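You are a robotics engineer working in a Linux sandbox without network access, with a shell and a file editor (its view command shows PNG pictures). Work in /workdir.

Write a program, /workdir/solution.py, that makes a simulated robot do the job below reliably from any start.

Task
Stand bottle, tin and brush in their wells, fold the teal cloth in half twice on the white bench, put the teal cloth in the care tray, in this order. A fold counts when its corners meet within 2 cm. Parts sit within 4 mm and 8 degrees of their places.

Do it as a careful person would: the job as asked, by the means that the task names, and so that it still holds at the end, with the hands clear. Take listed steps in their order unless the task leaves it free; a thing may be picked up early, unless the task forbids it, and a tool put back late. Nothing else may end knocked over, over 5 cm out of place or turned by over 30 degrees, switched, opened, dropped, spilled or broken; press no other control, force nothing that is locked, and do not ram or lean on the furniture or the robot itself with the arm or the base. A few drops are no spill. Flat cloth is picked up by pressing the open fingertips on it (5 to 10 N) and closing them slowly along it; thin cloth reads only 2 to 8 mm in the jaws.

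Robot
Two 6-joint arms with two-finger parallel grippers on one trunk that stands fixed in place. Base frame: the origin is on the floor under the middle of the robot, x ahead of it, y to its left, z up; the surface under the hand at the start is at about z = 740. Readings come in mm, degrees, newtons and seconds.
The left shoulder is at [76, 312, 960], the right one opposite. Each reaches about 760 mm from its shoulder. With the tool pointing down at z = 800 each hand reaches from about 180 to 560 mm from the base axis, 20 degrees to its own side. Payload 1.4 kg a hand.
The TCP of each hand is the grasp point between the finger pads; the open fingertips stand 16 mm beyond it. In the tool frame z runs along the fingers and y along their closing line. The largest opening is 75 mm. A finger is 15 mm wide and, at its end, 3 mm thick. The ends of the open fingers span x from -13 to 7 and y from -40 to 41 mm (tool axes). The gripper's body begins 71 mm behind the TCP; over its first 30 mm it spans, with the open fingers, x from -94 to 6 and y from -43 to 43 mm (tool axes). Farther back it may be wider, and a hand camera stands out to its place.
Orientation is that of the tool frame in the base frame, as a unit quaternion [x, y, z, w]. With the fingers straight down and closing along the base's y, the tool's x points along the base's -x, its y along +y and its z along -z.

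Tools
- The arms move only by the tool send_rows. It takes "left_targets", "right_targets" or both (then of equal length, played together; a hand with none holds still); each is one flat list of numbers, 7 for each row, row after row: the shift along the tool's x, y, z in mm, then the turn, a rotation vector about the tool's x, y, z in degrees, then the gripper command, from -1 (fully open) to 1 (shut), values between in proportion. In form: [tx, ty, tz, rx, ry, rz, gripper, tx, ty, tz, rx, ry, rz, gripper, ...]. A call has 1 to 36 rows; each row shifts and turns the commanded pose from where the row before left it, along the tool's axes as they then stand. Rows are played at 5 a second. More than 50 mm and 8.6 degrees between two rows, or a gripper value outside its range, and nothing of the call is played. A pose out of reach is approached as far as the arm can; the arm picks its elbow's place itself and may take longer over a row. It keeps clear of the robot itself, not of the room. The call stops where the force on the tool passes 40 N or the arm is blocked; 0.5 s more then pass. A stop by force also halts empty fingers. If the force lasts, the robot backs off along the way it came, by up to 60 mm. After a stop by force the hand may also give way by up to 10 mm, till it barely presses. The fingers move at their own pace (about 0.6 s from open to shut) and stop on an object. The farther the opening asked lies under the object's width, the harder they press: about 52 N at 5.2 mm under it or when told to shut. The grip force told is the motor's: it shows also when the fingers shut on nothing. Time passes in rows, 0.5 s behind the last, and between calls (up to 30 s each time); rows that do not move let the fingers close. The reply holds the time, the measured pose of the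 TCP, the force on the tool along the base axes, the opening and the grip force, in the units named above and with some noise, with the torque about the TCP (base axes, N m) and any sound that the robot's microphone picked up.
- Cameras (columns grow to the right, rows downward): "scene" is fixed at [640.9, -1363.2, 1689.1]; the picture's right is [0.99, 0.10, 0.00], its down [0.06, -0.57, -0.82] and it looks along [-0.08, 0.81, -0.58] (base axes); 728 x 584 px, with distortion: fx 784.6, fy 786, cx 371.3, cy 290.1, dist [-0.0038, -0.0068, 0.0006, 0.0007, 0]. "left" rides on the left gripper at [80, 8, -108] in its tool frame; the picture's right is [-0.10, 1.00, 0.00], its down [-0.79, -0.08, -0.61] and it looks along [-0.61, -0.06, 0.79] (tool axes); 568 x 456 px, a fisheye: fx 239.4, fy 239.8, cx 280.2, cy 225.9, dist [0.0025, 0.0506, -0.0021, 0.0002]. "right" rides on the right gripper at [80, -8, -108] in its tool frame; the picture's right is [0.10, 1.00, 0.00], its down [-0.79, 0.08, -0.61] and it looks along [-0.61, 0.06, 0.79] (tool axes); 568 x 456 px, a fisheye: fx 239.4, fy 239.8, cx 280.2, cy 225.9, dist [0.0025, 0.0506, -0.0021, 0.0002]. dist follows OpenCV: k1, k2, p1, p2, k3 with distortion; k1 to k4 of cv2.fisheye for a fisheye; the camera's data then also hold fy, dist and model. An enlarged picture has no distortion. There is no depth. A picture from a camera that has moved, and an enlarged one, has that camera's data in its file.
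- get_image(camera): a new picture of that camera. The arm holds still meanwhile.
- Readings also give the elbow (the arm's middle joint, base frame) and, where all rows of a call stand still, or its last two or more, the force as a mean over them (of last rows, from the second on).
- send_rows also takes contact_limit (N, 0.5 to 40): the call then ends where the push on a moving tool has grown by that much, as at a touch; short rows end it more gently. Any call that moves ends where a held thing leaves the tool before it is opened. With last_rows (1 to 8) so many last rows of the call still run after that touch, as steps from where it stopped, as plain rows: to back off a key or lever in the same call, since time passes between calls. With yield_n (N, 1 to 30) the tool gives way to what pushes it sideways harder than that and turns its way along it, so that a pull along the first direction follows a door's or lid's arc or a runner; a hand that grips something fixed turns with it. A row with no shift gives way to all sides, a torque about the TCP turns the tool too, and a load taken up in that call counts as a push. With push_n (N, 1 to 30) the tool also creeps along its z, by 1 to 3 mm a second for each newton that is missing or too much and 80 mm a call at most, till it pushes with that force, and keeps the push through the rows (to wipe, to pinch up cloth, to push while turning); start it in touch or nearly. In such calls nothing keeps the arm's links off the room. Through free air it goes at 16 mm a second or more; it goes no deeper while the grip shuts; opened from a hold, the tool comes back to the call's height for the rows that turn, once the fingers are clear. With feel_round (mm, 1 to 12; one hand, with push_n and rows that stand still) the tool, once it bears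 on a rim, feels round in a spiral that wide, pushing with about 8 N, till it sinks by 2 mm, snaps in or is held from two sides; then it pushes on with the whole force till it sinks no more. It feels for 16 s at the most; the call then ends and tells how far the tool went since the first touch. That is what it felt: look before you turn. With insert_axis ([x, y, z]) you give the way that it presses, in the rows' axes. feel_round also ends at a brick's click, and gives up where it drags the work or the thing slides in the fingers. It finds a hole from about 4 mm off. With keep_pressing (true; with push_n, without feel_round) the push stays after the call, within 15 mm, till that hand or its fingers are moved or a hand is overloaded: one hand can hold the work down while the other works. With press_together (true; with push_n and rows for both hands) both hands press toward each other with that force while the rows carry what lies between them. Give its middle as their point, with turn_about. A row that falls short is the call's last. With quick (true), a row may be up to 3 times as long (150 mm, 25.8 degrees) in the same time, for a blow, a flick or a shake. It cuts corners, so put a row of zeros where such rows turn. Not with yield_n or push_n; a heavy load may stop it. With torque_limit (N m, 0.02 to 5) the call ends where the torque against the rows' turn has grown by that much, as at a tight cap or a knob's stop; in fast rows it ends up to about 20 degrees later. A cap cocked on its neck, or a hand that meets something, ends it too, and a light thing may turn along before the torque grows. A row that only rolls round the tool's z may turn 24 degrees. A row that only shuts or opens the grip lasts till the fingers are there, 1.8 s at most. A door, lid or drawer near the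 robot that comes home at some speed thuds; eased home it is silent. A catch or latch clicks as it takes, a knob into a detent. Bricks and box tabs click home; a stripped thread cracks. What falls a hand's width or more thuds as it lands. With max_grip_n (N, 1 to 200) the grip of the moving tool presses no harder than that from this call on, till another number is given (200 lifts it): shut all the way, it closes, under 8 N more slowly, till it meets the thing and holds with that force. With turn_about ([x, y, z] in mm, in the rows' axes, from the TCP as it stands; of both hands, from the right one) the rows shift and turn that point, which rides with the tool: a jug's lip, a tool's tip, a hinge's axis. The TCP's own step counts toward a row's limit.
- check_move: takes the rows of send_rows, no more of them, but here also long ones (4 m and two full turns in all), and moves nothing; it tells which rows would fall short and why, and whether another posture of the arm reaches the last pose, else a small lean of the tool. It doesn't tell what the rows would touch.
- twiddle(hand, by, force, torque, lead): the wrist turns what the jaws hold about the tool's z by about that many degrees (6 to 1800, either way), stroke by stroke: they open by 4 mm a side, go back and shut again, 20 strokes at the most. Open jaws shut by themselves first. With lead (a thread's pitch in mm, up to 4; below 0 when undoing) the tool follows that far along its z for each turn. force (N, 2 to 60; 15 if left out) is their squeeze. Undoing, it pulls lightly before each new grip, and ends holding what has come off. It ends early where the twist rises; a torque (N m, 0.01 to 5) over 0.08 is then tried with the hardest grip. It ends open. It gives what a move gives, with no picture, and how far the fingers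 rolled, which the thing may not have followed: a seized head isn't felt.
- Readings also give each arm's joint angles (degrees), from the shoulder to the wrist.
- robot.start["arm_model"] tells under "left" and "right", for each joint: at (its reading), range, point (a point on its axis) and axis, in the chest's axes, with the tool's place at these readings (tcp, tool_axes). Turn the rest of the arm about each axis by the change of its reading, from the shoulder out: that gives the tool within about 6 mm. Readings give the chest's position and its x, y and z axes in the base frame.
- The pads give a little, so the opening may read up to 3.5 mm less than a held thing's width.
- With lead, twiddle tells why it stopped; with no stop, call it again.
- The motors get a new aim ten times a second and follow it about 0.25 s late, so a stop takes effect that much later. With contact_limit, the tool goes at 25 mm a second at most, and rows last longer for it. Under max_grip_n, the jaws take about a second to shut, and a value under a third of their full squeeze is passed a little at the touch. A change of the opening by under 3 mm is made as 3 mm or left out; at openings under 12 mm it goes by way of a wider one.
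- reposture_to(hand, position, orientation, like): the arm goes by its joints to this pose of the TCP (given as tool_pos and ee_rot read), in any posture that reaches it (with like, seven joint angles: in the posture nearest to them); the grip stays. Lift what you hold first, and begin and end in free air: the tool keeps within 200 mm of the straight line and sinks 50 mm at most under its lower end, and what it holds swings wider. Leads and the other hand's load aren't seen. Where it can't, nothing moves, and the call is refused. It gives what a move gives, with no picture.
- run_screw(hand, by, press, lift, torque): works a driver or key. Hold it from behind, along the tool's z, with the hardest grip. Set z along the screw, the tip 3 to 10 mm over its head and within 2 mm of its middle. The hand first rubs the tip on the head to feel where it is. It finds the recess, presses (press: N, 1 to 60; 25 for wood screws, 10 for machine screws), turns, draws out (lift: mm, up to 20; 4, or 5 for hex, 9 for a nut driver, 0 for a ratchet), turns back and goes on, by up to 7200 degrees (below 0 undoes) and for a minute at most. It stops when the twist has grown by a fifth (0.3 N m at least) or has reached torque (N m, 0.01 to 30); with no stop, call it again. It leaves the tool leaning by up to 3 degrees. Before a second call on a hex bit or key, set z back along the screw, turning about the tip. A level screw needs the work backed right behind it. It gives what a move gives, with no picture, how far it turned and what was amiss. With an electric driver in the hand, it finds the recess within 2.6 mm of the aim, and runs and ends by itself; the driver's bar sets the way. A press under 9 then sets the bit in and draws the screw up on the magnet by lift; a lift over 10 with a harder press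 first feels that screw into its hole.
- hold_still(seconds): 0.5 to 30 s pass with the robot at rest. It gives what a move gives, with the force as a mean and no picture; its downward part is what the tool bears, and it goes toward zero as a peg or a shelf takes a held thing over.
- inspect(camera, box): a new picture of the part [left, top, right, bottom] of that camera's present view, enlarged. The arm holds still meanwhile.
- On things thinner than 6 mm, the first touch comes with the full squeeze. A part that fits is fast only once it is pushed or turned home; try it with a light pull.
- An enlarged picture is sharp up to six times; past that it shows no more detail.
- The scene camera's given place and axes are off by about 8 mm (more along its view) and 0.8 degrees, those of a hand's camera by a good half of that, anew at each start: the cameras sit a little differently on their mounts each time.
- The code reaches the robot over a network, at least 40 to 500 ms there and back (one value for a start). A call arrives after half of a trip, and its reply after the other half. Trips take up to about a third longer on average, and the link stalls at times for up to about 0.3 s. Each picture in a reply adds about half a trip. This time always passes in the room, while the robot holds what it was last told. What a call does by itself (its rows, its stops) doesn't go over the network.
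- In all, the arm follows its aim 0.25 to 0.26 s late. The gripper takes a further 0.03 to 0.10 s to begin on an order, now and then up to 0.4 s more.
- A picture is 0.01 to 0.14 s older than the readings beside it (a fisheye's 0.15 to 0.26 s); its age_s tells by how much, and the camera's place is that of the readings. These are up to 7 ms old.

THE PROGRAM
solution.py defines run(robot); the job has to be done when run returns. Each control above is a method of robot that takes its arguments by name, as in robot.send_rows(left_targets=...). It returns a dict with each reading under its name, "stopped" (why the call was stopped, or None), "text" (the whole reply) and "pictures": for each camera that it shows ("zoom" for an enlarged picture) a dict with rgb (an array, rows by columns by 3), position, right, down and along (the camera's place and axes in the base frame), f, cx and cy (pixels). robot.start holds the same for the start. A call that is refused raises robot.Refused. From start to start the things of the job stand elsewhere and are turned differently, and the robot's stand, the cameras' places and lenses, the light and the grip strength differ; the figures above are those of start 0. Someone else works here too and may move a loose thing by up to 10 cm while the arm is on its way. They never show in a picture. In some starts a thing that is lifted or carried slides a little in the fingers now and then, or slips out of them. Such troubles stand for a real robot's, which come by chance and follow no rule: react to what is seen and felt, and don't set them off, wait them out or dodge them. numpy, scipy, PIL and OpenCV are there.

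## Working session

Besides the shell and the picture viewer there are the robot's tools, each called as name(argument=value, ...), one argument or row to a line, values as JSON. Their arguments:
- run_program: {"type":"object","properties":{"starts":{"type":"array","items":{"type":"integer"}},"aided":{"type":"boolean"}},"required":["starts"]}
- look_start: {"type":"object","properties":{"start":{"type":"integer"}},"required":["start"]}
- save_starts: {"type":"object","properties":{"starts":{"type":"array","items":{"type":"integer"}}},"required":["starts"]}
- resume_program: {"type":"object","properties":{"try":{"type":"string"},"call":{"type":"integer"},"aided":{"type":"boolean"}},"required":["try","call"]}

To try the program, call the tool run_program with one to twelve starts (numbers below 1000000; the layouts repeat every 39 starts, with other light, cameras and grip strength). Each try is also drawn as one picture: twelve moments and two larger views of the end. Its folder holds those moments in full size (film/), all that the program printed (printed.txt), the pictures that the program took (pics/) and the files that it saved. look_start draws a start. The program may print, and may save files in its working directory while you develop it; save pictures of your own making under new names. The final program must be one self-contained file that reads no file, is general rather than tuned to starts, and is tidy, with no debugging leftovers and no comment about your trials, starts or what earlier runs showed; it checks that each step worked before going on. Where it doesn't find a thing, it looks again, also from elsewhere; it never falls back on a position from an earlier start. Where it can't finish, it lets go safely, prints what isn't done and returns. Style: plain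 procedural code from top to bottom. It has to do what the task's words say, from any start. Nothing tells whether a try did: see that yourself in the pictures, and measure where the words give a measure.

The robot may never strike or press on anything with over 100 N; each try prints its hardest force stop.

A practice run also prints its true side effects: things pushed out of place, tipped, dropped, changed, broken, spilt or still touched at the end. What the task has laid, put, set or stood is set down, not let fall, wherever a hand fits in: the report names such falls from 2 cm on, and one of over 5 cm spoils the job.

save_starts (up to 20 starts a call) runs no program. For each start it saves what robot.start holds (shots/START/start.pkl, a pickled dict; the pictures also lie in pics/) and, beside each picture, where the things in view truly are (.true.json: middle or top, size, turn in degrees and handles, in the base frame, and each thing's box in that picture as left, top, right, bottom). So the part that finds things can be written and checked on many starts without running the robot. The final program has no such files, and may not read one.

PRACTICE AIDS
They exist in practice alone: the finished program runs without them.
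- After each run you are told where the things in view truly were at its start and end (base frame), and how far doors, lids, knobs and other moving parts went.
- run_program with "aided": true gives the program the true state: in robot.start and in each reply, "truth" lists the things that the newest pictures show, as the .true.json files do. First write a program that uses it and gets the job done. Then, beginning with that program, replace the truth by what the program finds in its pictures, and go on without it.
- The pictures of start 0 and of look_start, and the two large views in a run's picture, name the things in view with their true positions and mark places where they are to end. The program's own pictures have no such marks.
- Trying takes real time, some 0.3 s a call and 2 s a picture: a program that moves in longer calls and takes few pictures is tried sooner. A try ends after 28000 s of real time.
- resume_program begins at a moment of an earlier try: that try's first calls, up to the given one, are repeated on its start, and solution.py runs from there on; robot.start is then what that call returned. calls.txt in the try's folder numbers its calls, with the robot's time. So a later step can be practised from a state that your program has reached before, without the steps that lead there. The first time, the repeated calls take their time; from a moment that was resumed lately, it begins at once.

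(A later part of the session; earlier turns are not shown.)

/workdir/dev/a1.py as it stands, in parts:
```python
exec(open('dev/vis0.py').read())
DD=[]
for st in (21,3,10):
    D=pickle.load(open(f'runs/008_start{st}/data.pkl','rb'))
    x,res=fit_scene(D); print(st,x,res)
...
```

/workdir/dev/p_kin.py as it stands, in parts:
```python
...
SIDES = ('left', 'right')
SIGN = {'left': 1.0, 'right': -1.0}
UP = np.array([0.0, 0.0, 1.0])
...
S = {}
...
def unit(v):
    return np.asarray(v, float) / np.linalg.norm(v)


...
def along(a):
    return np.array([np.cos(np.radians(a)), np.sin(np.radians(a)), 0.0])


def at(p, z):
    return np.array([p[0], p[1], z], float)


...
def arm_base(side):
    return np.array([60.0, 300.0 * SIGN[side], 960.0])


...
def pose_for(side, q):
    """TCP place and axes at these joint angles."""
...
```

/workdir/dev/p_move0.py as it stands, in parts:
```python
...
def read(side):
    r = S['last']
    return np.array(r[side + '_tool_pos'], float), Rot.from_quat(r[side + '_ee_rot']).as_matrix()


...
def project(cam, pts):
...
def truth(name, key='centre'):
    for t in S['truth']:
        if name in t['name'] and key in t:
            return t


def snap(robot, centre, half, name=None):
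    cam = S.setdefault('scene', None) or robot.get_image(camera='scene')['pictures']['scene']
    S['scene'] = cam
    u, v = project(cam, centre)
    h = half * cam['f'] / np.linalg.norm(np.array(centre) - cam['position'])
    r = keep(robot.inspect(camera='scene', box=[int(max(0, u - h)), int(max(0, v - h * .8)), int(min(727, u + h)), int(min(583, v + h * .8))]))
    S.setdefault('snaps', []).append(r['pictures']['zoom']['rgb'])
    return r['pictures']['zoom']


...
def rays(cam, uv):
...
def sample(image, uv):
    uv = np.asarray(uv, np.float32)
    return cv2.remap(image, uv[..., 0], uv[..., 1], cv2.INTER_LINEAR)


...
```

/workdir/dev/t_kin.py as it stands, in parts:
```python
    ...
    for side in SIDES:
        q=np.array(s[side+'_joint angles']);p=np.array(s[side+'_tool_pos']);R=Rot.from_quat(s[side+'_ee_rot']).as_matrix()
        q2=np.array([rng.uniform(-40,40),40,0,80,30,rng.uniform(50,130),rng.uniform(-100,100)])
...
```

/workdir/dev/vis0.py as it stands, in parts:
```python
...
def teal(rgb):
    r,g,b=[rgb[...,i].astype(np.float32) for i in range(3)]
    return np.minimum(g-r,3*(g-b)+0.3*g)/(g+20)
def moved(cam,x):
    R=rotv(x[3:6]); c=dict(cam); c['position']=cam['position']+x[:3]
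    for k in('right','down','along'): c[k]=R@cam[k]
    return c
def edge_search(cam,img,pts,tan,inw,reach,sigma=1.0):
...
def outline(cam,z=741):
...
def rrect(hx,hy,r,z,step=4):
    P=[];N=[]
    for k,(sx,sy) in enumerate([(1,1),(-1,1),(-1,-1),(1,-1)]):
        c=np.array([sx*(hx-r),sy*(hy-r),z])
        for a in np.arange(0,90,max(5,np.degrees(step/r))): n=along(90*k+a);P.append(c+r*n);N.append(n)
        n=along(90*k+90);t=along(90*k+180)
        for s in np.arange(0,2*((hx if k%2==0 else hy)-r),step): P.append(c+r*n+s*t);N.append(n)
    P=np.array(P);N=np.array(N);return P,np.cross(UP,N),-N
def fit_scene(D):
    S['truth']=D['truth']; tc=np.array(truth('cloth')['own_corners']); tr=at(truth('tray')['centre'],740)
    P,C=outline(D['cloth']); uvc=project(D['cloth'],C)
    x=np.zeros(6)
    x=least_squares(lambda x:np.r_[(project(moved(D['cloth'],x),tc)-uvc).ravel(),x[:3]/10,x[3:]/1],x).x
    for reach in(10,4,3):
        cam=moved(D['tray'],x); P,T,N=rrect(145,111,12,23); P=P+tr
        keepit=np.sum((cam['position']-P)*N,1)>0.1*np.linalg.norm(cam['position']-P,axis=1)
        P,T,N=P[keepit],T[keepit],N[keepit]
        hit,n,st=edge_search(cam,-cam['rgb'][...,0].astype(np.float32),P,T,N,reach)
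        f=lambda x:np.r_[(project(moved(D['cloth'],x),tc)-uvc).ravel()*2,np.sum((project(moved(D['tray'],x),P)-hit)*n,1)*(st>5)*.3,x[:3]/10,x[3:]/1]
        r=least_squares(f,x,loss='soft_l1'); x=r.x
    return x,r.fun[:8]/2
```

View /workdir/dev/last.png

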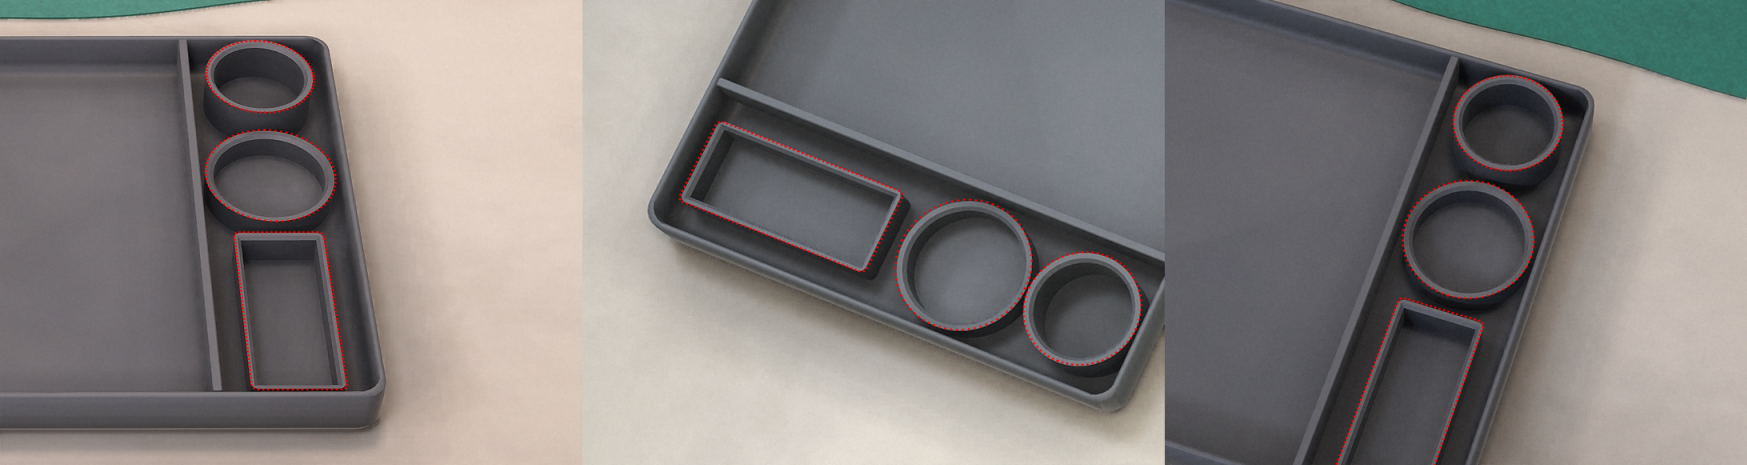

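```bash
cd /workdir; cat > dev/a2.py <<'E'
exec(open('dev/vis0.py').read())
out={}
for st in (21,10,3):
    D=pickle.load(open(f'runs/008_start{st}/data.pkl','rb'))
    if st==3: D['cloth']=D['start']['pictures']['scene']
    x,res=fit_scene(D); print(st,x,res)
    tr=at(truth('tray')['centre'],740)
    P,C=outline(moved(D['cloth'],x)); 
    T=np.roll(P,-2,0)-np.roll(P,2,0); T/=np.linalg.norm(T,axis=1)[:,None]; N=np.cross(UP,T)
    k=np.min(np.linalg.norm(P[:,None]-C[None],axis=2),1)>8
    P,T,N=P[k][::2],T[k][::2],N[k][::2]
    Pt,Tt,Nt=rrect(145,111,12,23); Pt=Pt+tr
    out[st]=[];ims=[]
    for side,rd,cam0,aim in D['shots']:
        rgb=cam0['rgb']; red=rgb[...,0].astype(np.float32); tl=teal(cv2.GaussianBlur(rgb,(0,0),1))
        x=np.zeros(6)
        for reach in(30,20,10,5,3,3):
            cam=moved(cam0,x)
            hit,n,s=edge_search(cam,-red,P,T,N,reach)
            ok=(s>5)&(sample(tl,(hit+n*4)[None])[0]>0.2)&(sample(tl,(hit-n*4)[None])[0]<0.12)&(sample(red,(hit-n*4)[None])[0]>90)&(np.linalg.norm(hit-[280,226],axis=1)<270)
            PP,H,NN=P[ok],hit[ok],n[ok]
            if reach<=5:
                kk=np.sum((cam['position']-Pt)*Nt,1)>0.15*np.linalg.norm(cam['position']-Pt,axis=1)
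                hit,n,s=edge_search(cam,-red,Pt,Tt,Nt,reach); ok=kk&(s>8)&(np.linalg.norm(hit-[280,226],axis=1)<270)
                PP,H,NN=np.r_[PP,Pt[ok]],np.r_[H,hit[ok]],np.r_[NN,n[ok]]
            r=least_squares(lambda x:np.r_[np.sum((project(moved(cam0,x),PP)-H)*NN,1),x[:3]/20,x[3:]/6],x,loss='cauchy',f_scale=max(.5,reach/6)); x=r.x
        cov=np.linalg.inv(r.jac.T@r.jac)*0.3**2*5
        out[st].append((side,rd,{k:v for k,v in cam0.items() if k!='rgb'},x,cov,aim,PP,H,NN))
        if st==21: print(side[0],np.round(rd[side+'_joint angles']),x,len(PP),'%.2f'%np.median(abs(r.fun)),np.sqrt(np.diag(cov))[[2,3]])
pickle.dump(out,open('dev/poses.pkl','wb'))
E
python3 dev/a2.py
```

```text
21 [ 3.62  2.98 -7.94 -0.51 -0.09 -0.25] [ 1.   -0.14  0.04 -0.29 -0.27 -0.8  -0.25  0.12]
l [  8.  32.   0.  84.  36. 104.   6.] [1.58 1.9  5.52 0.72 3.54 1.48] 149 0.07 [1.5  0.29]
l [ 31.  34.   0.  92.   4. 100. -64.] [ 6.04  6.22 -4.98  1.41  3.21  1.4 ] 330 0.16 [0.36 0.06]
l [ 18.  48.   0.  60.  37.  79. -15.] [0.97 3.79 0.95 1.61 3.44 1.3 ] 312 0.09 [0.45 0.05]
l [  8.  -3.   0. 128.  29.  79.  -2.] [ 1.64 -0.02  3.97  1.22  3.43  0.99] 417 0.06 [0.81 0.04]
l [ 22.  -4.   0. 126.  30.  81. -22.] [1.85 4.44 2.73 1.87 3.34 1.94] 364 0.07 [0.85 0.05]
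l [33. 48.  0. 85.  1. 83. 52.] [ 3.95  8.12 -5.91  2.88  3.52  1.32] 215 0.06 [0.39 0.03]
l [ 41.  57.   0.  55.  30. 107.  -1.] [ 6.38  8.39 -1.66  2.47  2.5   1.38] 222 0.08 [0.94 0.11]
l [ 34.  -6.   0. 142.  -1.  98.  -0.] [ 1.7   6.53 -0.05  2.31  3.04  1.38] 323 0.08 [0.69 0.04]
l [33. 30.  0. 85. 26. 87. 13.] [ 1.87  5.71 -0.83  2.39  2.78  1.45] 347 0.08 [0.3  0.04]
l [ 4. 31.  0. 82. 47. 99. 20.] [ 3.99 -0.63  8.    0.65  3.81  1.27] 142 0.08 [2.45 0.36]
l [ 52.  37.   0.  83.  25. 105. -15.] [6.53 9.91 0.42 3.02 1.9  1.43] 282 0.10 [0.64 0.04]
l [ 44.  16.   0. 106.  49.  99.  -9.] [6.29 5.26 1.79 2.68 1.09 0.99] 288 0.16 [1.64 0.13]
l [ 10.  18.   0. 100.  64.  89.  13.] [6.2  0.06 7.53 1.67 2.66 1.04] 331 0.07 [0.81 0.06]
l [ 18.  14.   0. 111.  18.  78. -16.] [-0.04  3.59  1.14  1.49  3.61  1.76] 407 0.08 [0.5  0.04]
l [ 40.  24.   0. 107.  12.  93.  17.] [ 4.87  9.91 -0.5   2.73  2.68  1.22] 366 0.08 [0.31 0.03]
l [  2.  48.   0.  51.  67.  80. -34.] [ 5.   -1.28  5.64  0.86  3.75  1.38] 412 0.11 [0.35 0.03]
l [ 9. 27.  0. 90. 39. 77.  8.] [1.9  2.81 4.1  1.37 3.89 1.59] 345 0.07 [0.5  0.04]
l [23. 30.  0. 82. 50. 88. 83.] [ 5.72  2.61 -2.65  2.14  2.98  1.37] 239 0.17 [0.69 0.12]
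l [ 16.  16.   0. 109.  21. 106.  12.] [1.03 0.55 2.96 0.96 3.32 1.31] 203 0.07 [1.26 0.08]
l [17. 41.  0. 69. 59. 90. 30.] [5.08 3.24 4.24 2.06 3.04 1.52] 230 0.08 [0.73 0.08]
l [50. 40.  0. 76. 44. 81. -3.] [8.53 8.49 2.16 3.75 1.76 1.69] 253 0.10 [0.77 0.05]
l [ 38.  12.   0. 105.  56.  87. -56.] [7.29 3.48 4.53 2.83 2.38 1.23] 319 0.08 [0.75 0.06]
r [ 43.  61.   0.  44.  49. 104.  15.] [ 12.86 -11.7   -3.79  -1.63   3.38   1.13] 178 0.09 [0.61 0.11]
r [ 46.  38.   0.  89.  29.  96. -58.] [ 11.53  -2.37 -12.31  -1.85   2.98   0.53] 172 0.11 [0.46 0.12]
r [ 5. 56.  0. 43. 57. 94. 13.] [ 8.47 -9.69 -1.86  1.02  3.41  0.99] 227 0.14 [0.45 0.09]
r [ 48.  11.   0. 128.  14. 103.  -4.] [15.33 -7.37 -3.52 -1.76  3.78  0.65] 254 0.11 [0.71 0.06]
r [38. 50.  0. 47. 77. 94. -6.] [13.73 -4.38 -4.37 -0.92  3.28  0.3 ] 307 0.13 [0.33 0.06]
r [ -1.   3.   0. 156. -26.  79.  57.] [ 8.57 -9.25 -5.79  0.48  3.27  1.94] 226 0.10 [0.48 0.06]
r [24. 45.  0. 72. 48. 77. -9.] [12.08 -7.72 -4.    0.14  3.17  0.24] 271 0.11 [0.25 0.05]
r [ 33.  -1.   0. 134.  26. 108. -11.] [13.27 -5.12 -0.14 -0.94  4.21  0.57] 349 0.09 [0.35 0.04]
r [ 2. 32.  0. 89. 27. 85. 10.] [ 9.39 -8.33 -1.53  0.81  2.98  1.05] 280 0.11 [0.38 0.04]
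r [ 46.  32.   0. 107.   7.  81.  24.] [ 15.91 -11.02  -5.84  -2.01   2.79   1.08] 137 0.11 [0.75 0.3 ]
r [23. 55.  0. 50. 29. 76.  6.] [ 6.74 -5.88 -4.22 -1.2   2.53  0.88] 127 0.07 [0.95 0.7 ]
r [ 39.  63.   0.  46.  37. 102. -20.] [ 8.71 -3.6  -7.31 -2.09  2.7   0.21] 142 0.08 [1.56 0.79]
r [13. 54.  0. 41. 60. 82.  5.] [10.98 -9.93 -6.63  0.43  3.58  1.25] 230 0.08 [1.16 0.17]
r [41. 42.  0. 79. 55. 89. 80.] [ 13.26 -14.65  -5.85  -0.95   3.61   0.11] 262 0.07 [0.58 0.06]
r [38. 35.  0. 73. 54. 95. -6.] [12.51 -5.08 -4.01 -1.16  3.63  0.71] 295 0.13 [0.35 0.07]
r [-0. 50.  0. 52. 73. 81. 11.] [ 9.99 -7.71 -0.66  1.69  2.75  0.23] 331 0.12 [0.2  0.04]
r [ -1.  19.   0. 113.   9.  74.   2.] [ 8.27 -4.28 -1.29  0.98  3.11  1.15] 310 0.11 [0.28 0.03]
r [  7.  53.   0.  63.  61.  91. -54.] [ 8.02 -1.98 -8.01  1.52  2.58 -0.25] 318 0.14 [0.12 0.07]
r [29. 42.  0. 66. 72. 84.  0.] [14.39 -6.4  -3.6  -0.14  2.95  0.1 ] 298 0.11 [0.35 0.05]
r [ 28.  28.   0. 106.  -1.  97. -48.] [15.02 -1.61 -9.02 -1.04  3.34  1.58] 216 0.11 [0.42 0.08]
r [ 10. -25.   0. 145.  19. 101.  19.] [ 9.25 -7.02 -0.74  0.35  3.25  1.5 ] 394 0.08 [0.31 0.03]
r [  4.  10.   0. 132.  12.  89.  65.] [  5.81 -10.58  -4.63   1.25   3.     1.03] 229 0.09 [0.78 0.06]
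10 [-4.68  5.9  -2.55  0.73 -0.02 -0.18] [ 0.6  -0.11  0.19 -0.14  0.46 -0.47 -0.77  0.06]
3 [ 1.8   2.74 -4.7  -0.56  0.3   0.75] [-0.3   0.16 -0.03  0.26  0.39 -0.07  0.07  0.17]
```

```bash
cd /workdir; cat > dev/a3.py <<'E'
exec(open('dev/vis0.py').read())
O=pickle.load(open('dev/poses.pkl','rb'))
def chain(side,q):
    s=SIGN[side]; psi=-s*q[0]; out,ac=along(psi),along(psi+90); pitch=180-q[1]-q[3]-q[4]
    a,b,c=np.radians([q[1],q[1]+q[3]-13.77,pitch])
    B=arm_base(side); j2=B+20*out; j3=j2+264*(out*np.sin(a)+UP*np.cos(a)); j4=j3+252.2*(out*np.sin(b)+UP*np.cos(b))
    zz=out*np.sin(c)-UP*np.cos(c); w=j4+74.05*zz; p,R=pose_for(side,q); ax5=s*(out*np.cos(c)+UP*np.sin(c))
    pts=[B,j2,j3,j4,w,w]; axes=[-s*UP,ac,ac,ac,ax5,-s*R[:,2]]
    M=[(1.47,(j2+j3)/2,1),(0.98,(j3+j4)/2,2),(0.47,j4+0.7*(w-j4)+25*ax5*s,3),(0.40,w+10*R[:,2],4),(0.7,w+85*R[:,2]+5*R[:,0],5)]
    tau=np.array([sum(m*9.81*np.cross(c_-pts[i],-UP)@axes[i]/1000 for m,c_,k in M if k>=i) for i in range(6)])
    return np.array(pts),np.array(axes),tau,p,R
for st in O:
  for side in SIDES:
    A=[];Y=[];W=[];TAU=[];DQ=[]
    prev=None
    for sd,rd,cam,x,cov,aim,*_ in O[st]:
        if sd!=side: continue
        p=np.array(rd[side+'_tool_pos']);R=Rot.from_quat(rd[side+'_ee_rot']).as_matrix(); q=np.array(rd[side+'_joint angles'])
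        pts,axes,tau,p,R=chain(side,q)
        J=np.vstack([np.cross(axes,cam['position']-pts).T*np.pi/180,axes.T])
        Mt=np.block([[R,np.zeros((3,3))],[np.zeros((3,3)),R]])
        d=np.sign((q-prev)[[0,1,3,4,5,6]]) if prev is not None else np.zeros(6); prev=q
        A.append((J,Mt,tau,d));Y.append(x);W.append(np.linalg.inv(np.linalg.cholesky(cov+np.diag([.3,.3,.3,.05,.05,.05])**2)))
    for name,f,pri in (('off',lambda J,M,t,d:np.c_[J,M],[3]*6+[4]*3+[.5]*3),
                   ('off+sag',lambda J,M,t,d:np.c_[J,M,J*t],[3]*6+[4]*3+[.5]*3+[2]*6),
                   ('off+sag+dir',lambda J,M,t,d:np.c_[J,M,J*t,J*d],[3]*6+[4]*3+[.5]*3+[2]*6+[1]*6),
                   ('off+sag+dir+sgn',lambda J,M,t,d:np.c_[J,M,J*t,J*d,J*np.tanh(t/.1)],[3]*6+[4]*3+[.5]*3+[2]*6+[1]*6+[1]*6)):
        AA=[f(*a) for a in A]
        wt=np.ones(len(AA))
        for it in range(5):
            th=np.linalg.lstsq(np.vstack([k*w@a for a,w,k in zip(AA,W,wt)]+[np.diag(1/np.array(pri))]),np.r_[np.concatenate([k*w@y for y,w,k in zip(Y,W,wt)]),np.zeros(len(pri))],rcond=None)[0]
            e=np.array([np.linalg.norm(w@(y-a@th)) for a,y,w in zip(AA,Y,W)]); wt=1/np.sqrt(1+(e/5)**2)
        res=np.array([y-a@th for a,y in zip(AA,Y)])
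        print(st,side[0],name.ljust(16),'mad',1.48*np.median(abs(res),0), 'chi %.1f'%np.median(e))
        if name.endswith('dir') or name.endswith('sgn'): print('      off',th[:6],'cam',th[6:12],'sag',th[12:18],'dir',th[18:24],'sgn',th[24:])
E
python3 dev/a3.py | cut -c1-260
```

```text
21 l off              mad [3.12 4.4  2.55 0.27 0.32 0.34] chi 13.8
21 l off+sag          mad [2.74 4.33 1.97 0.21 0.37 0.31] chi 12.0
21 l off+sag+dir      mad [2.37 2.91 2.65 0.24 0.4  0.14] chi 9.0
      off [-0.56  2.57 -0.21  3.32  0.58  0.52] cam [-0.21  1.09  0.22 -0.46 -0.06 -0.06] sag [ 0.   -0.02 -0.56  1.61  0.28  1.57] dir [-0.18 -0.14 -0.02 -0.    0.05 -0.09] sgn []
21 l off+sag+dir+sgn  mad [2.44 2.82 2.39 0.24 0.39 0.15] chi 9.1
      off [-0.57  2.38 -0.03  3.23  0.55  0.51] cam [ 0.04  0.97  0.19 -0.45 -0.07 -0.06] sag [ 0.   -0.03 -0.61  1.56 -2.81  0.24] dir [-0.19 -0.13 -0.02 -0.01  0.03 -0.06] sgn [-0.    0.26 -0.    0.21  0.45  0.61]
21 r off              mad [4.47 3.64 2.22 0.21 0.39 0.28] chi 13.4
21 r off+sag          mad [4.41 3.51 2.38 0.36 0.31 0.3 ] chi 11.7
21 r off+sag+dir      mad [2.62 2.41 1.85 0.18 0.3  0.32] chi 10.2
      off [-1.43  1.28 -2.59  3.3  -2.   -1.56] cam [-6.37 -1.29  9.38  0.06  0.38  0.05] sag [ 0.    0.01  0.07  0.54  0.48 -2.71] dir [-0.3  -0.08  0.1  -0.18 -0.04 -0.  ] sgn []
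21 r off+sag+dir+sgn  mad [2.39 2.31 1.89 0.21 0.24 0.29] chi 10.4
      off [-1.43  1.12 -2.22  1.59 -1.99 -1.59] cam [-6.43 -1.35  9.44  0.05  0.39  0.05] sag [ 0.    0.02  0.06  0.48  0.8  -0.42] dir [-0.31 -0.07  0.11 -0.16 -0.05 -0.05] sgn [-0.    0.12 -0.25  1.76 -0.01 -1.13]
10 l off              mad [0.98 1.15 0.72 0.19 0.18 0.21] chi 5.6
10 l off+sag          mad [1.06 1.29 0.79 0.2  0.14 0.24] chi 5.2
10 l off+sag+dir      mad [1.1  0.87 0.73 0.12 0.1  0.06] chi 3.5
      off [ 0.92  0.04 -0.32  0.31  2.28 -1.62] cam [ 3.41  2.81  8.55 -0.03 -0.05 -0.06] sag [0.   0.02 0.01 0.15 0.16 3.14] dir [-0.17  0.01  0.01 -0.05 -0.14 -0.06] sgn []
10 l off+sag+dir+sgn  mad [0.99 0.99 0.7  0.13 0.09 0.04] chi 3.4
      off [ 0.93  0.05 -0.28 -0.95  2.27 -1.62] cam [ 3.42  2.85  8.53 -0.04 -0.07 -0.05] sag [0.   0.02 0.01 0.1  0.98 0.25] dir [-0.17  0.02  0.01 -0.05 -0.14 -0.04] sgn [ 0.    0.01 -0.03  1.32 -0.12  0.64]
10 r off              mad [1.26 0.95 1.11 0.26 0.29 0.35] chi 8.2
10 r off+sag          mad [1.07 1.29 0.96 0.24 0.21 0.21] chi 6.4
10 r off+sag+dir      mad [0.96 0.78 1.18 0.22 0.16 0.15] chi 5.4
      off [ 0.55 -0.95  0.48 -0.9   2.4   3.87] cam [-4.49  0.29  1.88 -0.08 -0.24  0.11] sag [ 0.    0.06  0.05  0.36  0.55 -1.83] dir [-0.12 -0.1  -0.14 -0.15 -0.08 -0.17] sgn []
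10 r off+sag+dir+sgn  mad [0.95 0.84 1.23 0.21 0.16 0.14] chi 5.2
      off [ 0.56 -0.85  0.46 -1.05  2.41  3.89] cam [-4.53  0.3   1.8  -0.08 -0.22  0.11] sag [-0.    0.06  0.05  0.34 -0.6  -0.22] dir [-0.12 -0.1  -0.14 -0.15 -0.08 -0.2 ] sgn [-0.   -0.09  0.05  0.13  0.17 -0.45]
3 l off              mad [4.51 2.8  5.28 0.24 0.35 0.25] chi 18.5
3 l off+sag          mad [5.05 4.8  2.91 0.22 0.85 0.22] chi 13.6
3 l off+sag+dir      mad [4.93 4.75 2.79 0.22 0.8  0.18] chi 14.2
      off [ 0.79 -6.9   6.29 -4.97  0.95  2.5 ] cam [-0.24 -0.43  4.4   0.02 -0.49 -0.1 ] sag [-0.    0.32 -0.4   0.87  1.99 -2.18] dir [-0.01 -0.11 -0.06  0.07 -0.13 -0.03] sgn []
3 l off+sag+dir+sgn  mad [5.03 4.85 2.59 0.2  0.68 0.17] chi 13.8
      off [ 0.75 -6.35  6.14 -5.13  0.91  2.45] cam [-0.33 -0.66  4.76 -0.   -0.49 -0.09] sag [ 0.    0.33 -0.48  0.89  2.81 -0.34] dir [-0.   -0.13 -0.08  0.08 -0.13 -0.07] sgn [ 0.   -0.71  0.68  0.17 -0.1  -0.81]
3 r off              mad [1.49 1.01 2.03 0.24 0.16 0.18] chi 6.8
3 r off+sag          mad [1.08 0.97 1.8  0.12 0.24 0.14] chi 6.1
3 r off+sag+dir      mad [1.16 1.25 1.19 0.11 0.26 0.14] chi 6.2
      off [-0.03 -3.03  3.7  -2.76 -0.21  3.47] cam [ 0.25  5.12 -1.02  0.56 -0.13 -0.1 ] sag [ 0.    0.14 -0.28  0.58  1.12  0.44] dir [-0.07 -0.12 -0.14 -0.04 -0.04 -0.09] sgn []
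3 r off+sag+dir+sgn  mad [1.12 1.29 1.29 0.13 0.22 0.14] chi 5.7
      off [-0.04 -2.71  3.12 -2.74 -0.24  3.47] cam [ 0.19  5.07 -0.99  0.59 -0.14 -0.11] sag [ 0.    0.14 -0.24  0.39 -0.21  0.08] dir [-0.07 -0.12 -0.13 -0.06 -0.04 -0.09] sgn [ 0.   -0.3   0.35  0.11  0.21  0.2 ]
```

```bash
cd /workdir; cat > dev/a4.py <<'E'
exec(open('dev/vis0.py').read())
O=pickle.load(open('dev/poses.pkl','rb'))
# free bundle adjustment of the outline, then model regression
from scipy.sparse import lil_matrix
out={}
for st in O:
    D=pickle.load(open(f'runs/008_start{st}/data.pkl','rb')); S['truth']=D['truth']; tc=np.array(truth('cloth')['own_corners']); mid=tc.mean(0)
    sh=O[st]; K=12
    def basis(P):
        d=(P-mid)[:,:2]/171; u,v=d[:,0],d[:,1]; on=(P[:,2]<745)*1.0
        B=np.zeros((len(P),3,K))
        for j,f in enumerate([1+0*u,u,v,u*u,u*v,v*v]): B[:,0,j]=f*on; B[:,1,6+j]=f*on
        return B
    Bs=[basis(s[6]) for s in sh]; Bc=basis(tc)
    xs=np.array([s[3] for s in sh]); w=np.zeros(K); df=np.zeros(4)
    for it in range(6):
        n=len(sh)*6+K+4; H=np.zeros((n,n)); g=np.zeros(n); allr=[]
        for i,s in enumerate(sh):
            cam0,PP,Hh,NN=s[2],s[6],s[7],s[8]; sd=SIDES.index(s[0])
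            def f(z):
                c=moved(cam0,z[:6]); c['f']*=1+z[-2]/100; c['fy']*=1+z[-2]/100; c['dist']=c['dist']+[z[-1]/100,0,0,0]
                return np.sum((project(c,PP+Bs[i]@z[6:6+K])-Hh)*NN,1)
            z=np.r_[xs[i],w,df[2*sd:2*sd+2]]; r=f(z); J=np.stack([(f(z+1e-3*e)-r)/1e-3 for e in np.eye(len(z))],1)
            wt=1/(1+(r/.3)**2)/.2**2/5; idx=np.r_[6*i:6*i+6,n-K-4:n-4,n-4+2*sd:n-2+2*sd]
            H[np.ix_(idx,idx)]+=J.T@(J*wt[:,None]); g[idx]+=J.T@(wt*r); allr.append(r)
            H[6*i:6*i+6,6*i:6*i+6]+=np.eye(6)*1e-3
        A=Bc[:,:2].reshape(8,K); H[-K-4:-4,-K-4:-4]+=A.T@A*1+np.eye(K)*.01; g[-K-4:-4]+=A.T@A@w+.01*w
        H[-4:,-4:]+=np.eye(4)*.1; g[-4:]+=.1*df
        d=-np.linalg.solve(H,g); xs+=d[:-K-4].reshape(-1,6); w+=d[-K-4:-4]; df+=d[-4:]
    print(st,'warp',w,'intr',df,'res',np.median(abs(np.concatenate(allr))))
    out[st]=[(s[0],s[1],s[2],x,*s[4:]) for s,x in zip(sh,xs)]
pickle.dump(out,open('dev/poses2.pkl','wb'))
E
python3 dev/a4.py
python3 - <<'E'
s=open('dev/a3.py').read()
s=s.replace('poses.pkl','poses2.pkl').replace("A.append((J,Mt,tau,d))","A.append((J,Mt,tau,d,np.radians((q-[0,30,0,90,35,90,0])[[0,1,3,4,5,6]])))")
i=s.index("    for name,f,pri in");j=s.index("        AA=[f")
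s=s[:i]+"""    B=np.eye(6)[:,:3]
    for name,f,pri in (('off+dir',lambda J,M,t,d,q:np.c_[J,M,J*d],[3]*6+[4]*3+[.5]*3+[1]*6),
                   ('off+dir+sag',lambda J,M,t,d,q:np.c_[J,M,J*d,J*t],[3]*6+[4]*3+[.5]*3+[1]*6+[2]*6),
                   ('+base',lambda J,M,t,d,q:np.c_[J,M,J*d,J*t,B],[3]*6+[4]*3+[.5]*3+[1]*6+[2]*6+[10]*3),
                   ('+gain',lambda J,M,t,d,q:np.c_[J,M,J*d,J*t,B,J*q],[3]*6+[4]*3+[.5]*3+[1]*6+[2]*6+[10]*3+[1]*6)):
"""+s[j:]
s=s.replace("if name.endswith('dir') or name.endswith('sgn'): print('      off',th[:6],'cam',th[6:12],'sag',th[12:18],'dir',th[18:24],'sgn',th[24:])","if name.endswith('gain'): print('      off',th[:6],'cam',th[6:12],'sag',th[18:24],'base',th[24:27],'gain',th[27:])")
open('dev/a3.py','w').write(s)
E
python3 dev/a3.py | cut -c1-260
```

```text
21 warp [-1.03  1.27 -0.3   0.53  0.19 -0.02  1.23  0.13  0.73  0.08  0.05  0.18] intr [ 0.01 -0.25  0.04 -0.03] res 0.07683829229388155
10 warp [-0.61  1.11 -0.27  0.71  0.12 -0.24  0.93  0.28  0.89 -0.02  0.04  0.66] intr [-0.01 -0.1   0.04 -0.07] res 0.07620250967494346
3 warp [ 0.22  1.58 -0.57  0.12  0.27 -0.38  1.47  0.29  1.   -0.07  0.02  0.03] intr [-0.05 -0.05 -0.06 -0.04] res 0.1000311668039655
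21 l off+dir          mad [1.78 2.91 2.19 0.27 0.37 0.22] chi 11.1
21 l off+dir+sag      mad [1.69 2.71 2.34 0.26 0.28 0.23] chi 9.6
21 l +base            mad [0.8  0.55 1.67 0.13 0.21 0.22] chi 5.8
21 l +gain            mad [0.94 0.58 1.31 0.11 0.22 0.2 ] chi 5.3
      off [-0.34 -0.02 -0.19  3.99  0.98  0.9 ] cam [ 0.59  2.15 -2.67 -0.2  -0.18 -0.08] sag [-0.   -0.02  0.02  0.2   0.43  1.28] base [13.14 -2.32 -2.79] gain [ 0.32  1.18  0.43 -0.28  0.05  0.05]
21 r off+dir          mad [1.75 1.52 1.65 0.32 0.24 0.29] chi 8.3
21 r off+dir+sag      mad [1.4  1.68 1.72 0.28 0.25 0.27] chi 8.5
21 r +base            mad [1.16 1.03 1.09 0.22 0.19 0.18] chi 5.6
21 r +gain            mad [1.4  1.06 1.25 0.21 0.19 0.19] chi 5.5
      off [-0.79  0.49 -0.63  3.15 -2.01 -1.03] cam [-5.37 -0.76  2.26  0.16  0.22  0.04] sag [-0.   -0.02 -0.    0.22  0.53 -1.72] base [ 9.98 -2.27 -5.75] gain [ 0.13  0.61  0.05  0.05  0.39 -0.02]
10 l off+dir          mad [1.23 0.37 0.56 0.14 0.14 0.09] chi 4.1
10 l off+dir+sag      mad [1.21 0.37 0.67 0.15 0.09 0.1 ] chi 3.7
10 l +base            mad [0.76 0.56 0.75 0.14 0.12 0.09] chi 3.4
10 l +gain            mad [0.62 0.31 0.5  0.15 0.1  0.08] chi 2.7
      off [ 0.55 -1.7   0.27  0.85  2.36 -1.82] cam [ 4.61  3.36  8.    0.05 -0.01 -0.05] sag [-0.    0.17 -0.13  0.17  2.73  2.23] base [ 0.13 -1.76 -1.2 ] gain [ 0.2  -0.39  0.42  0.03  1.21 -0.04]
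10 r off+dir          mad [1.54 1.4  1.17 0.21 0.27 0.13] chi 5.2
10 r off+dir+sag      mad [1.09 1.2  1.33 0.27 0.18 0.09] chi 5.4
10 r +base            mad [0.81 0.8  1.15 0.27 0.17 0.11] chi 5.4
10 r +gain            mad [0.88 0.84 1.01 0.31 0.14 0.16] chi 4.9
      off [ 0.55 -1.89  0.2  -0.6   2.36  3.88] cam [-4.15  0.55  2.17 -0.05 -0.27  0.1 ] sag [-0.    0.16  0.03  0.26 -0.83  1.47] base [-2.03 -0.53 -0.74] gain [ 0.03 -0.71  0.13 -0.06 -0.64  0.17]
3 l off+dir          mad [3.65 4.11 4.92 0.21 0.21 0.2 ] chi 20.0
3 l off+dir+sag      mad [4.4  6.23 2.88 0.24 0.82 0.16] chi 16.7
3 l +base            mad [0.49 0.4  0.54 0.04 0.07 0.08] chi 2.2
3 l +gain            mad [0.55 0.45 0.49 0.05 0.08 0.07] chi 2.2
      off [ 0.48  0.12 -1.22 -4.22  1.17  2.28] cam [-1.68  0.24  1.72  0.14 -0.4  -0.1 ] sag [ 0.    0.02 -0.01  0.47 -0.63 -1.27] base [-24.22   4.32   0.76] gain [-0.02  0.14 -0.03  0.16 -0.95  0.01]
3 r off+dir          mad [2.26 1.31 1.94 0.15 0.21 0.13] chi 6.8
3 r off+dir+sag      mad [1.54 1.52 1.44 0.11 0.27 0.12] chi 5.8
3 r +base            mad [0.82 0.63 0.86 0.08 0.09 0.12] chi 4.0
3 r +gain            mad [0.77 0.7  0.83 0.07 0.09 0.12] chi 3.9
      off [-0.1  -0.14  0.28 -2.25 -0.24  3.36] cam [-0.28  5.27 -0.4   0.62 -0.   -0.08] sag [-0.   -0.02 -0.06  0.44  0.95  1.7 ] base [-9.05 -4.13 -0.1 ] gain [ 0.08  0.83  0.17 -0.02  0.29  0.02]
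```

```bash
cd /workdir; cat > dev/a5.py <<'E'
exec(open('dev/vis0.py').read())
def find_tip(cam,guess):
    """apex of a dark finger that points up in the picture"""
    g=cv2.GaussianBlur(cam['rgb'].max(2).astype(np.float32),(0,0),0.6)
    us,vs=np.meshgrid(np.arange(-32,32,.25),np.arange(-36,36,.25))
    uv=np.stack([us,vs],-1)+guess
    w=cv2.remap(g,*uv.astype(np.float32).transpose(2,0,1),cv2.INTER_CUBIC)
    dark=np.percentile(w[-30:],8); light=np.median(w[:100])
    if light<dark*2.2: return None
    n,lab=cv2.connectedComponents((w<dark+0.5*(light-dark)).astype(np.uint8))
    ids=lab[-1][lab[-1]>0]
    if not len(ids): return None
    m=lab==np.bincount(ids).argmax(); top=np.nonzero(m.any(1))[0][0]
    if top<8 or top>230: return None
    wd=m[top+12].sum()/4, m[top+40].sum()/4
    return np.array([uv[top+6][m[top+6],0].mean(),uv[top,0,1]]),wd
if __name__=='__main__':
  res={'left':[],'right':[]};ims=[]
  for i in range(39):
    s=pickle.load(open(f'shots/{i}/start.pkl','rb'))
    for side in SIDES:
        cam=s['pictures'][side]; p=np.array(s[side+'_tool_pos']);R=Rot.from_quat(s[side+'_ee_rot']).as_matrix()
        if i<3: print(side,R.T@(cam['position']-p),R.T@cam['along'],R.T@cam['right'],cam['f'],cam['cx'],cam['cy'],cam['dist'],cam['rgb'].shape)
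        G=[project(cam,p+R@[3,y,16]) for y in(-39,39)]
        T=[find_tip(cam,g) for g in G]
        if all(T) and all(3<t[1][0]<9 and 7<t[1][1]<15 for t in T):
            d=[R.T@unit(rays(cam,t[0])) for t in T]; c=R.T@(cam['position']-p)
            # points on both rays with same x,z mean and 78 apart
            r=least_squares(lambda z:np.r_[(d[1]*z[1]-d[0]*z[0]-[0,78,0])],[150,150]); P=c+(d[0]*r.x[0]+d[1]*r.x[1])/2
            res[side].append(np.r_[P,r.fun,T[0][1],T[1][1]])
            if len(ims)<8:
                im=cv2.resize(cam['rgb'][170:250,190:390],None,fx=4,fy=4,interpolation=cv2.INTER_CUBIC)
                for t in T: cv2.circle(im,tuple(((t[0]-[190,170]+.5)*4).astype(int)),2,(255,0,0),-1)
                ims.append(im)
  for s in SIDES: a=np.array(res[s]); print(s,len(a),a.mean(0),a.std(0))
  cv2.imwrite('dev/last.png',cv2.resize(np.vstack([np.hstack(ims[i:i+2]) for i in(0,2)])[:,:,::-1],None,fx=.7,fy=.7))
  for st in(21,10,3):
    D=pickle.load(open(f'runs/008_start{st}/data.pkl','rb'))
    for side in SIDES:
        o=[]
        for sd,rd,cam,aim in D['shots']:
            if sd!=side: continue
            p=np.array(rd[side+'_tool_pos']);R=Rot.from_quat(rd[side+'_ee_rot']).as_matrix()
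            T=[find_tip(cam,project(cam,p+R@[3,y,16])) for y in(-39,39)]
            if all(T) and all(3<t[1][0]<9 and 7<t[1][1]<15 for t in T):
                d=[R.T@unit(rays(cam,t[0])) for t in T]; c=R.T@(cam['position']-p)
                r=least_squares(lambda z:np.r_[(d[1]*z[1]-d[0]*z[0]-[0,78,0])],[150,150]); o.append(c+(d[0]*r.x[0]+d[1]*r.x[1])/2)
        print(st,side,len(o),np.median(o,0),np.std(o,0))
E
python3 dev/a5.py
```

```text
left [  79.77    8.   -107.63] [-0.61 -0.06  0.79] [-0.1  1.   0. ] 239.4 280.2 225.9 [ 0.    0.05 -0.    0.  ] (456, 568, 3)
right [  79.82   -8.08 -107.87] [-0.61  0.06  0.79] [0.1 1.  0. ] 239.4 280.2 225.9 [ 0.    0.05 -0.    0.  ] (456, 568, 3)
left [  79.56    7.66 -107.63] [-0.61 -0.06  0.79] [-0.1  1.  -0. ] 239.4 280.2 225.9 [ 0.    0.05 -0.    0.  ] (456, 568, 3)
right [  80.96   -7.58 -107.31] [-0.61  0.06  0.79] [0.1 1.  0. ] 239.4 280.2 225.9 [ 0.    0.05 -0.    0.  ] (456, 568, 3)
left [  79.65    7.74 -107.5 ] [-0.61 -0.06  0.79] [-0.1  1.   0. ] 239.4 280.2 225.9 [ 0.    0.05 -0.    0.  ] (456, 568, 3)
right [  79.27   -7.81 -107.6 ] [-0.61  0.06  0.79] [0.1 1.  0. ] 239.4 280.2 225.9 [ 0.    0.05 -0.    0.  ] (456, 568, 3)
left 6 [ 4.54  0.91 14.87  0.03 -0.    0.02  6.54 13.25  6.67 12.54] [4.48 2.7  5.01 0.47 0.   0.29 0.6  0.71 0.34 0.78]
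right 9 [ 6.24 -2.3  15.07  0.05 -0.    0.03  6.78 12.78  7.06 13.56] [3.68 2.32 3.57 0.42 0.01 0.26 0.42 0.46 0.51 0.52]
21 left 12 [ 7.28 -2.18 16.5 ] [0.27 0.38 0.32]
21 right 13 [12.02  1.77  9.15] [0.33 0.34 0.22]
10 left 11 [ 2.5  -2.59  5.55] [0.48 0.49 0.28]
10 right 16 [10.8   0.54 11.72] [ 5.85  3.03 11.61]
3 left 15 [ 9.14  0.48 12.58] [4.55 1.64 5.25]
3 right 11 [ 6.89 -3.65 14.43] [1.58 1.   1.25]
```

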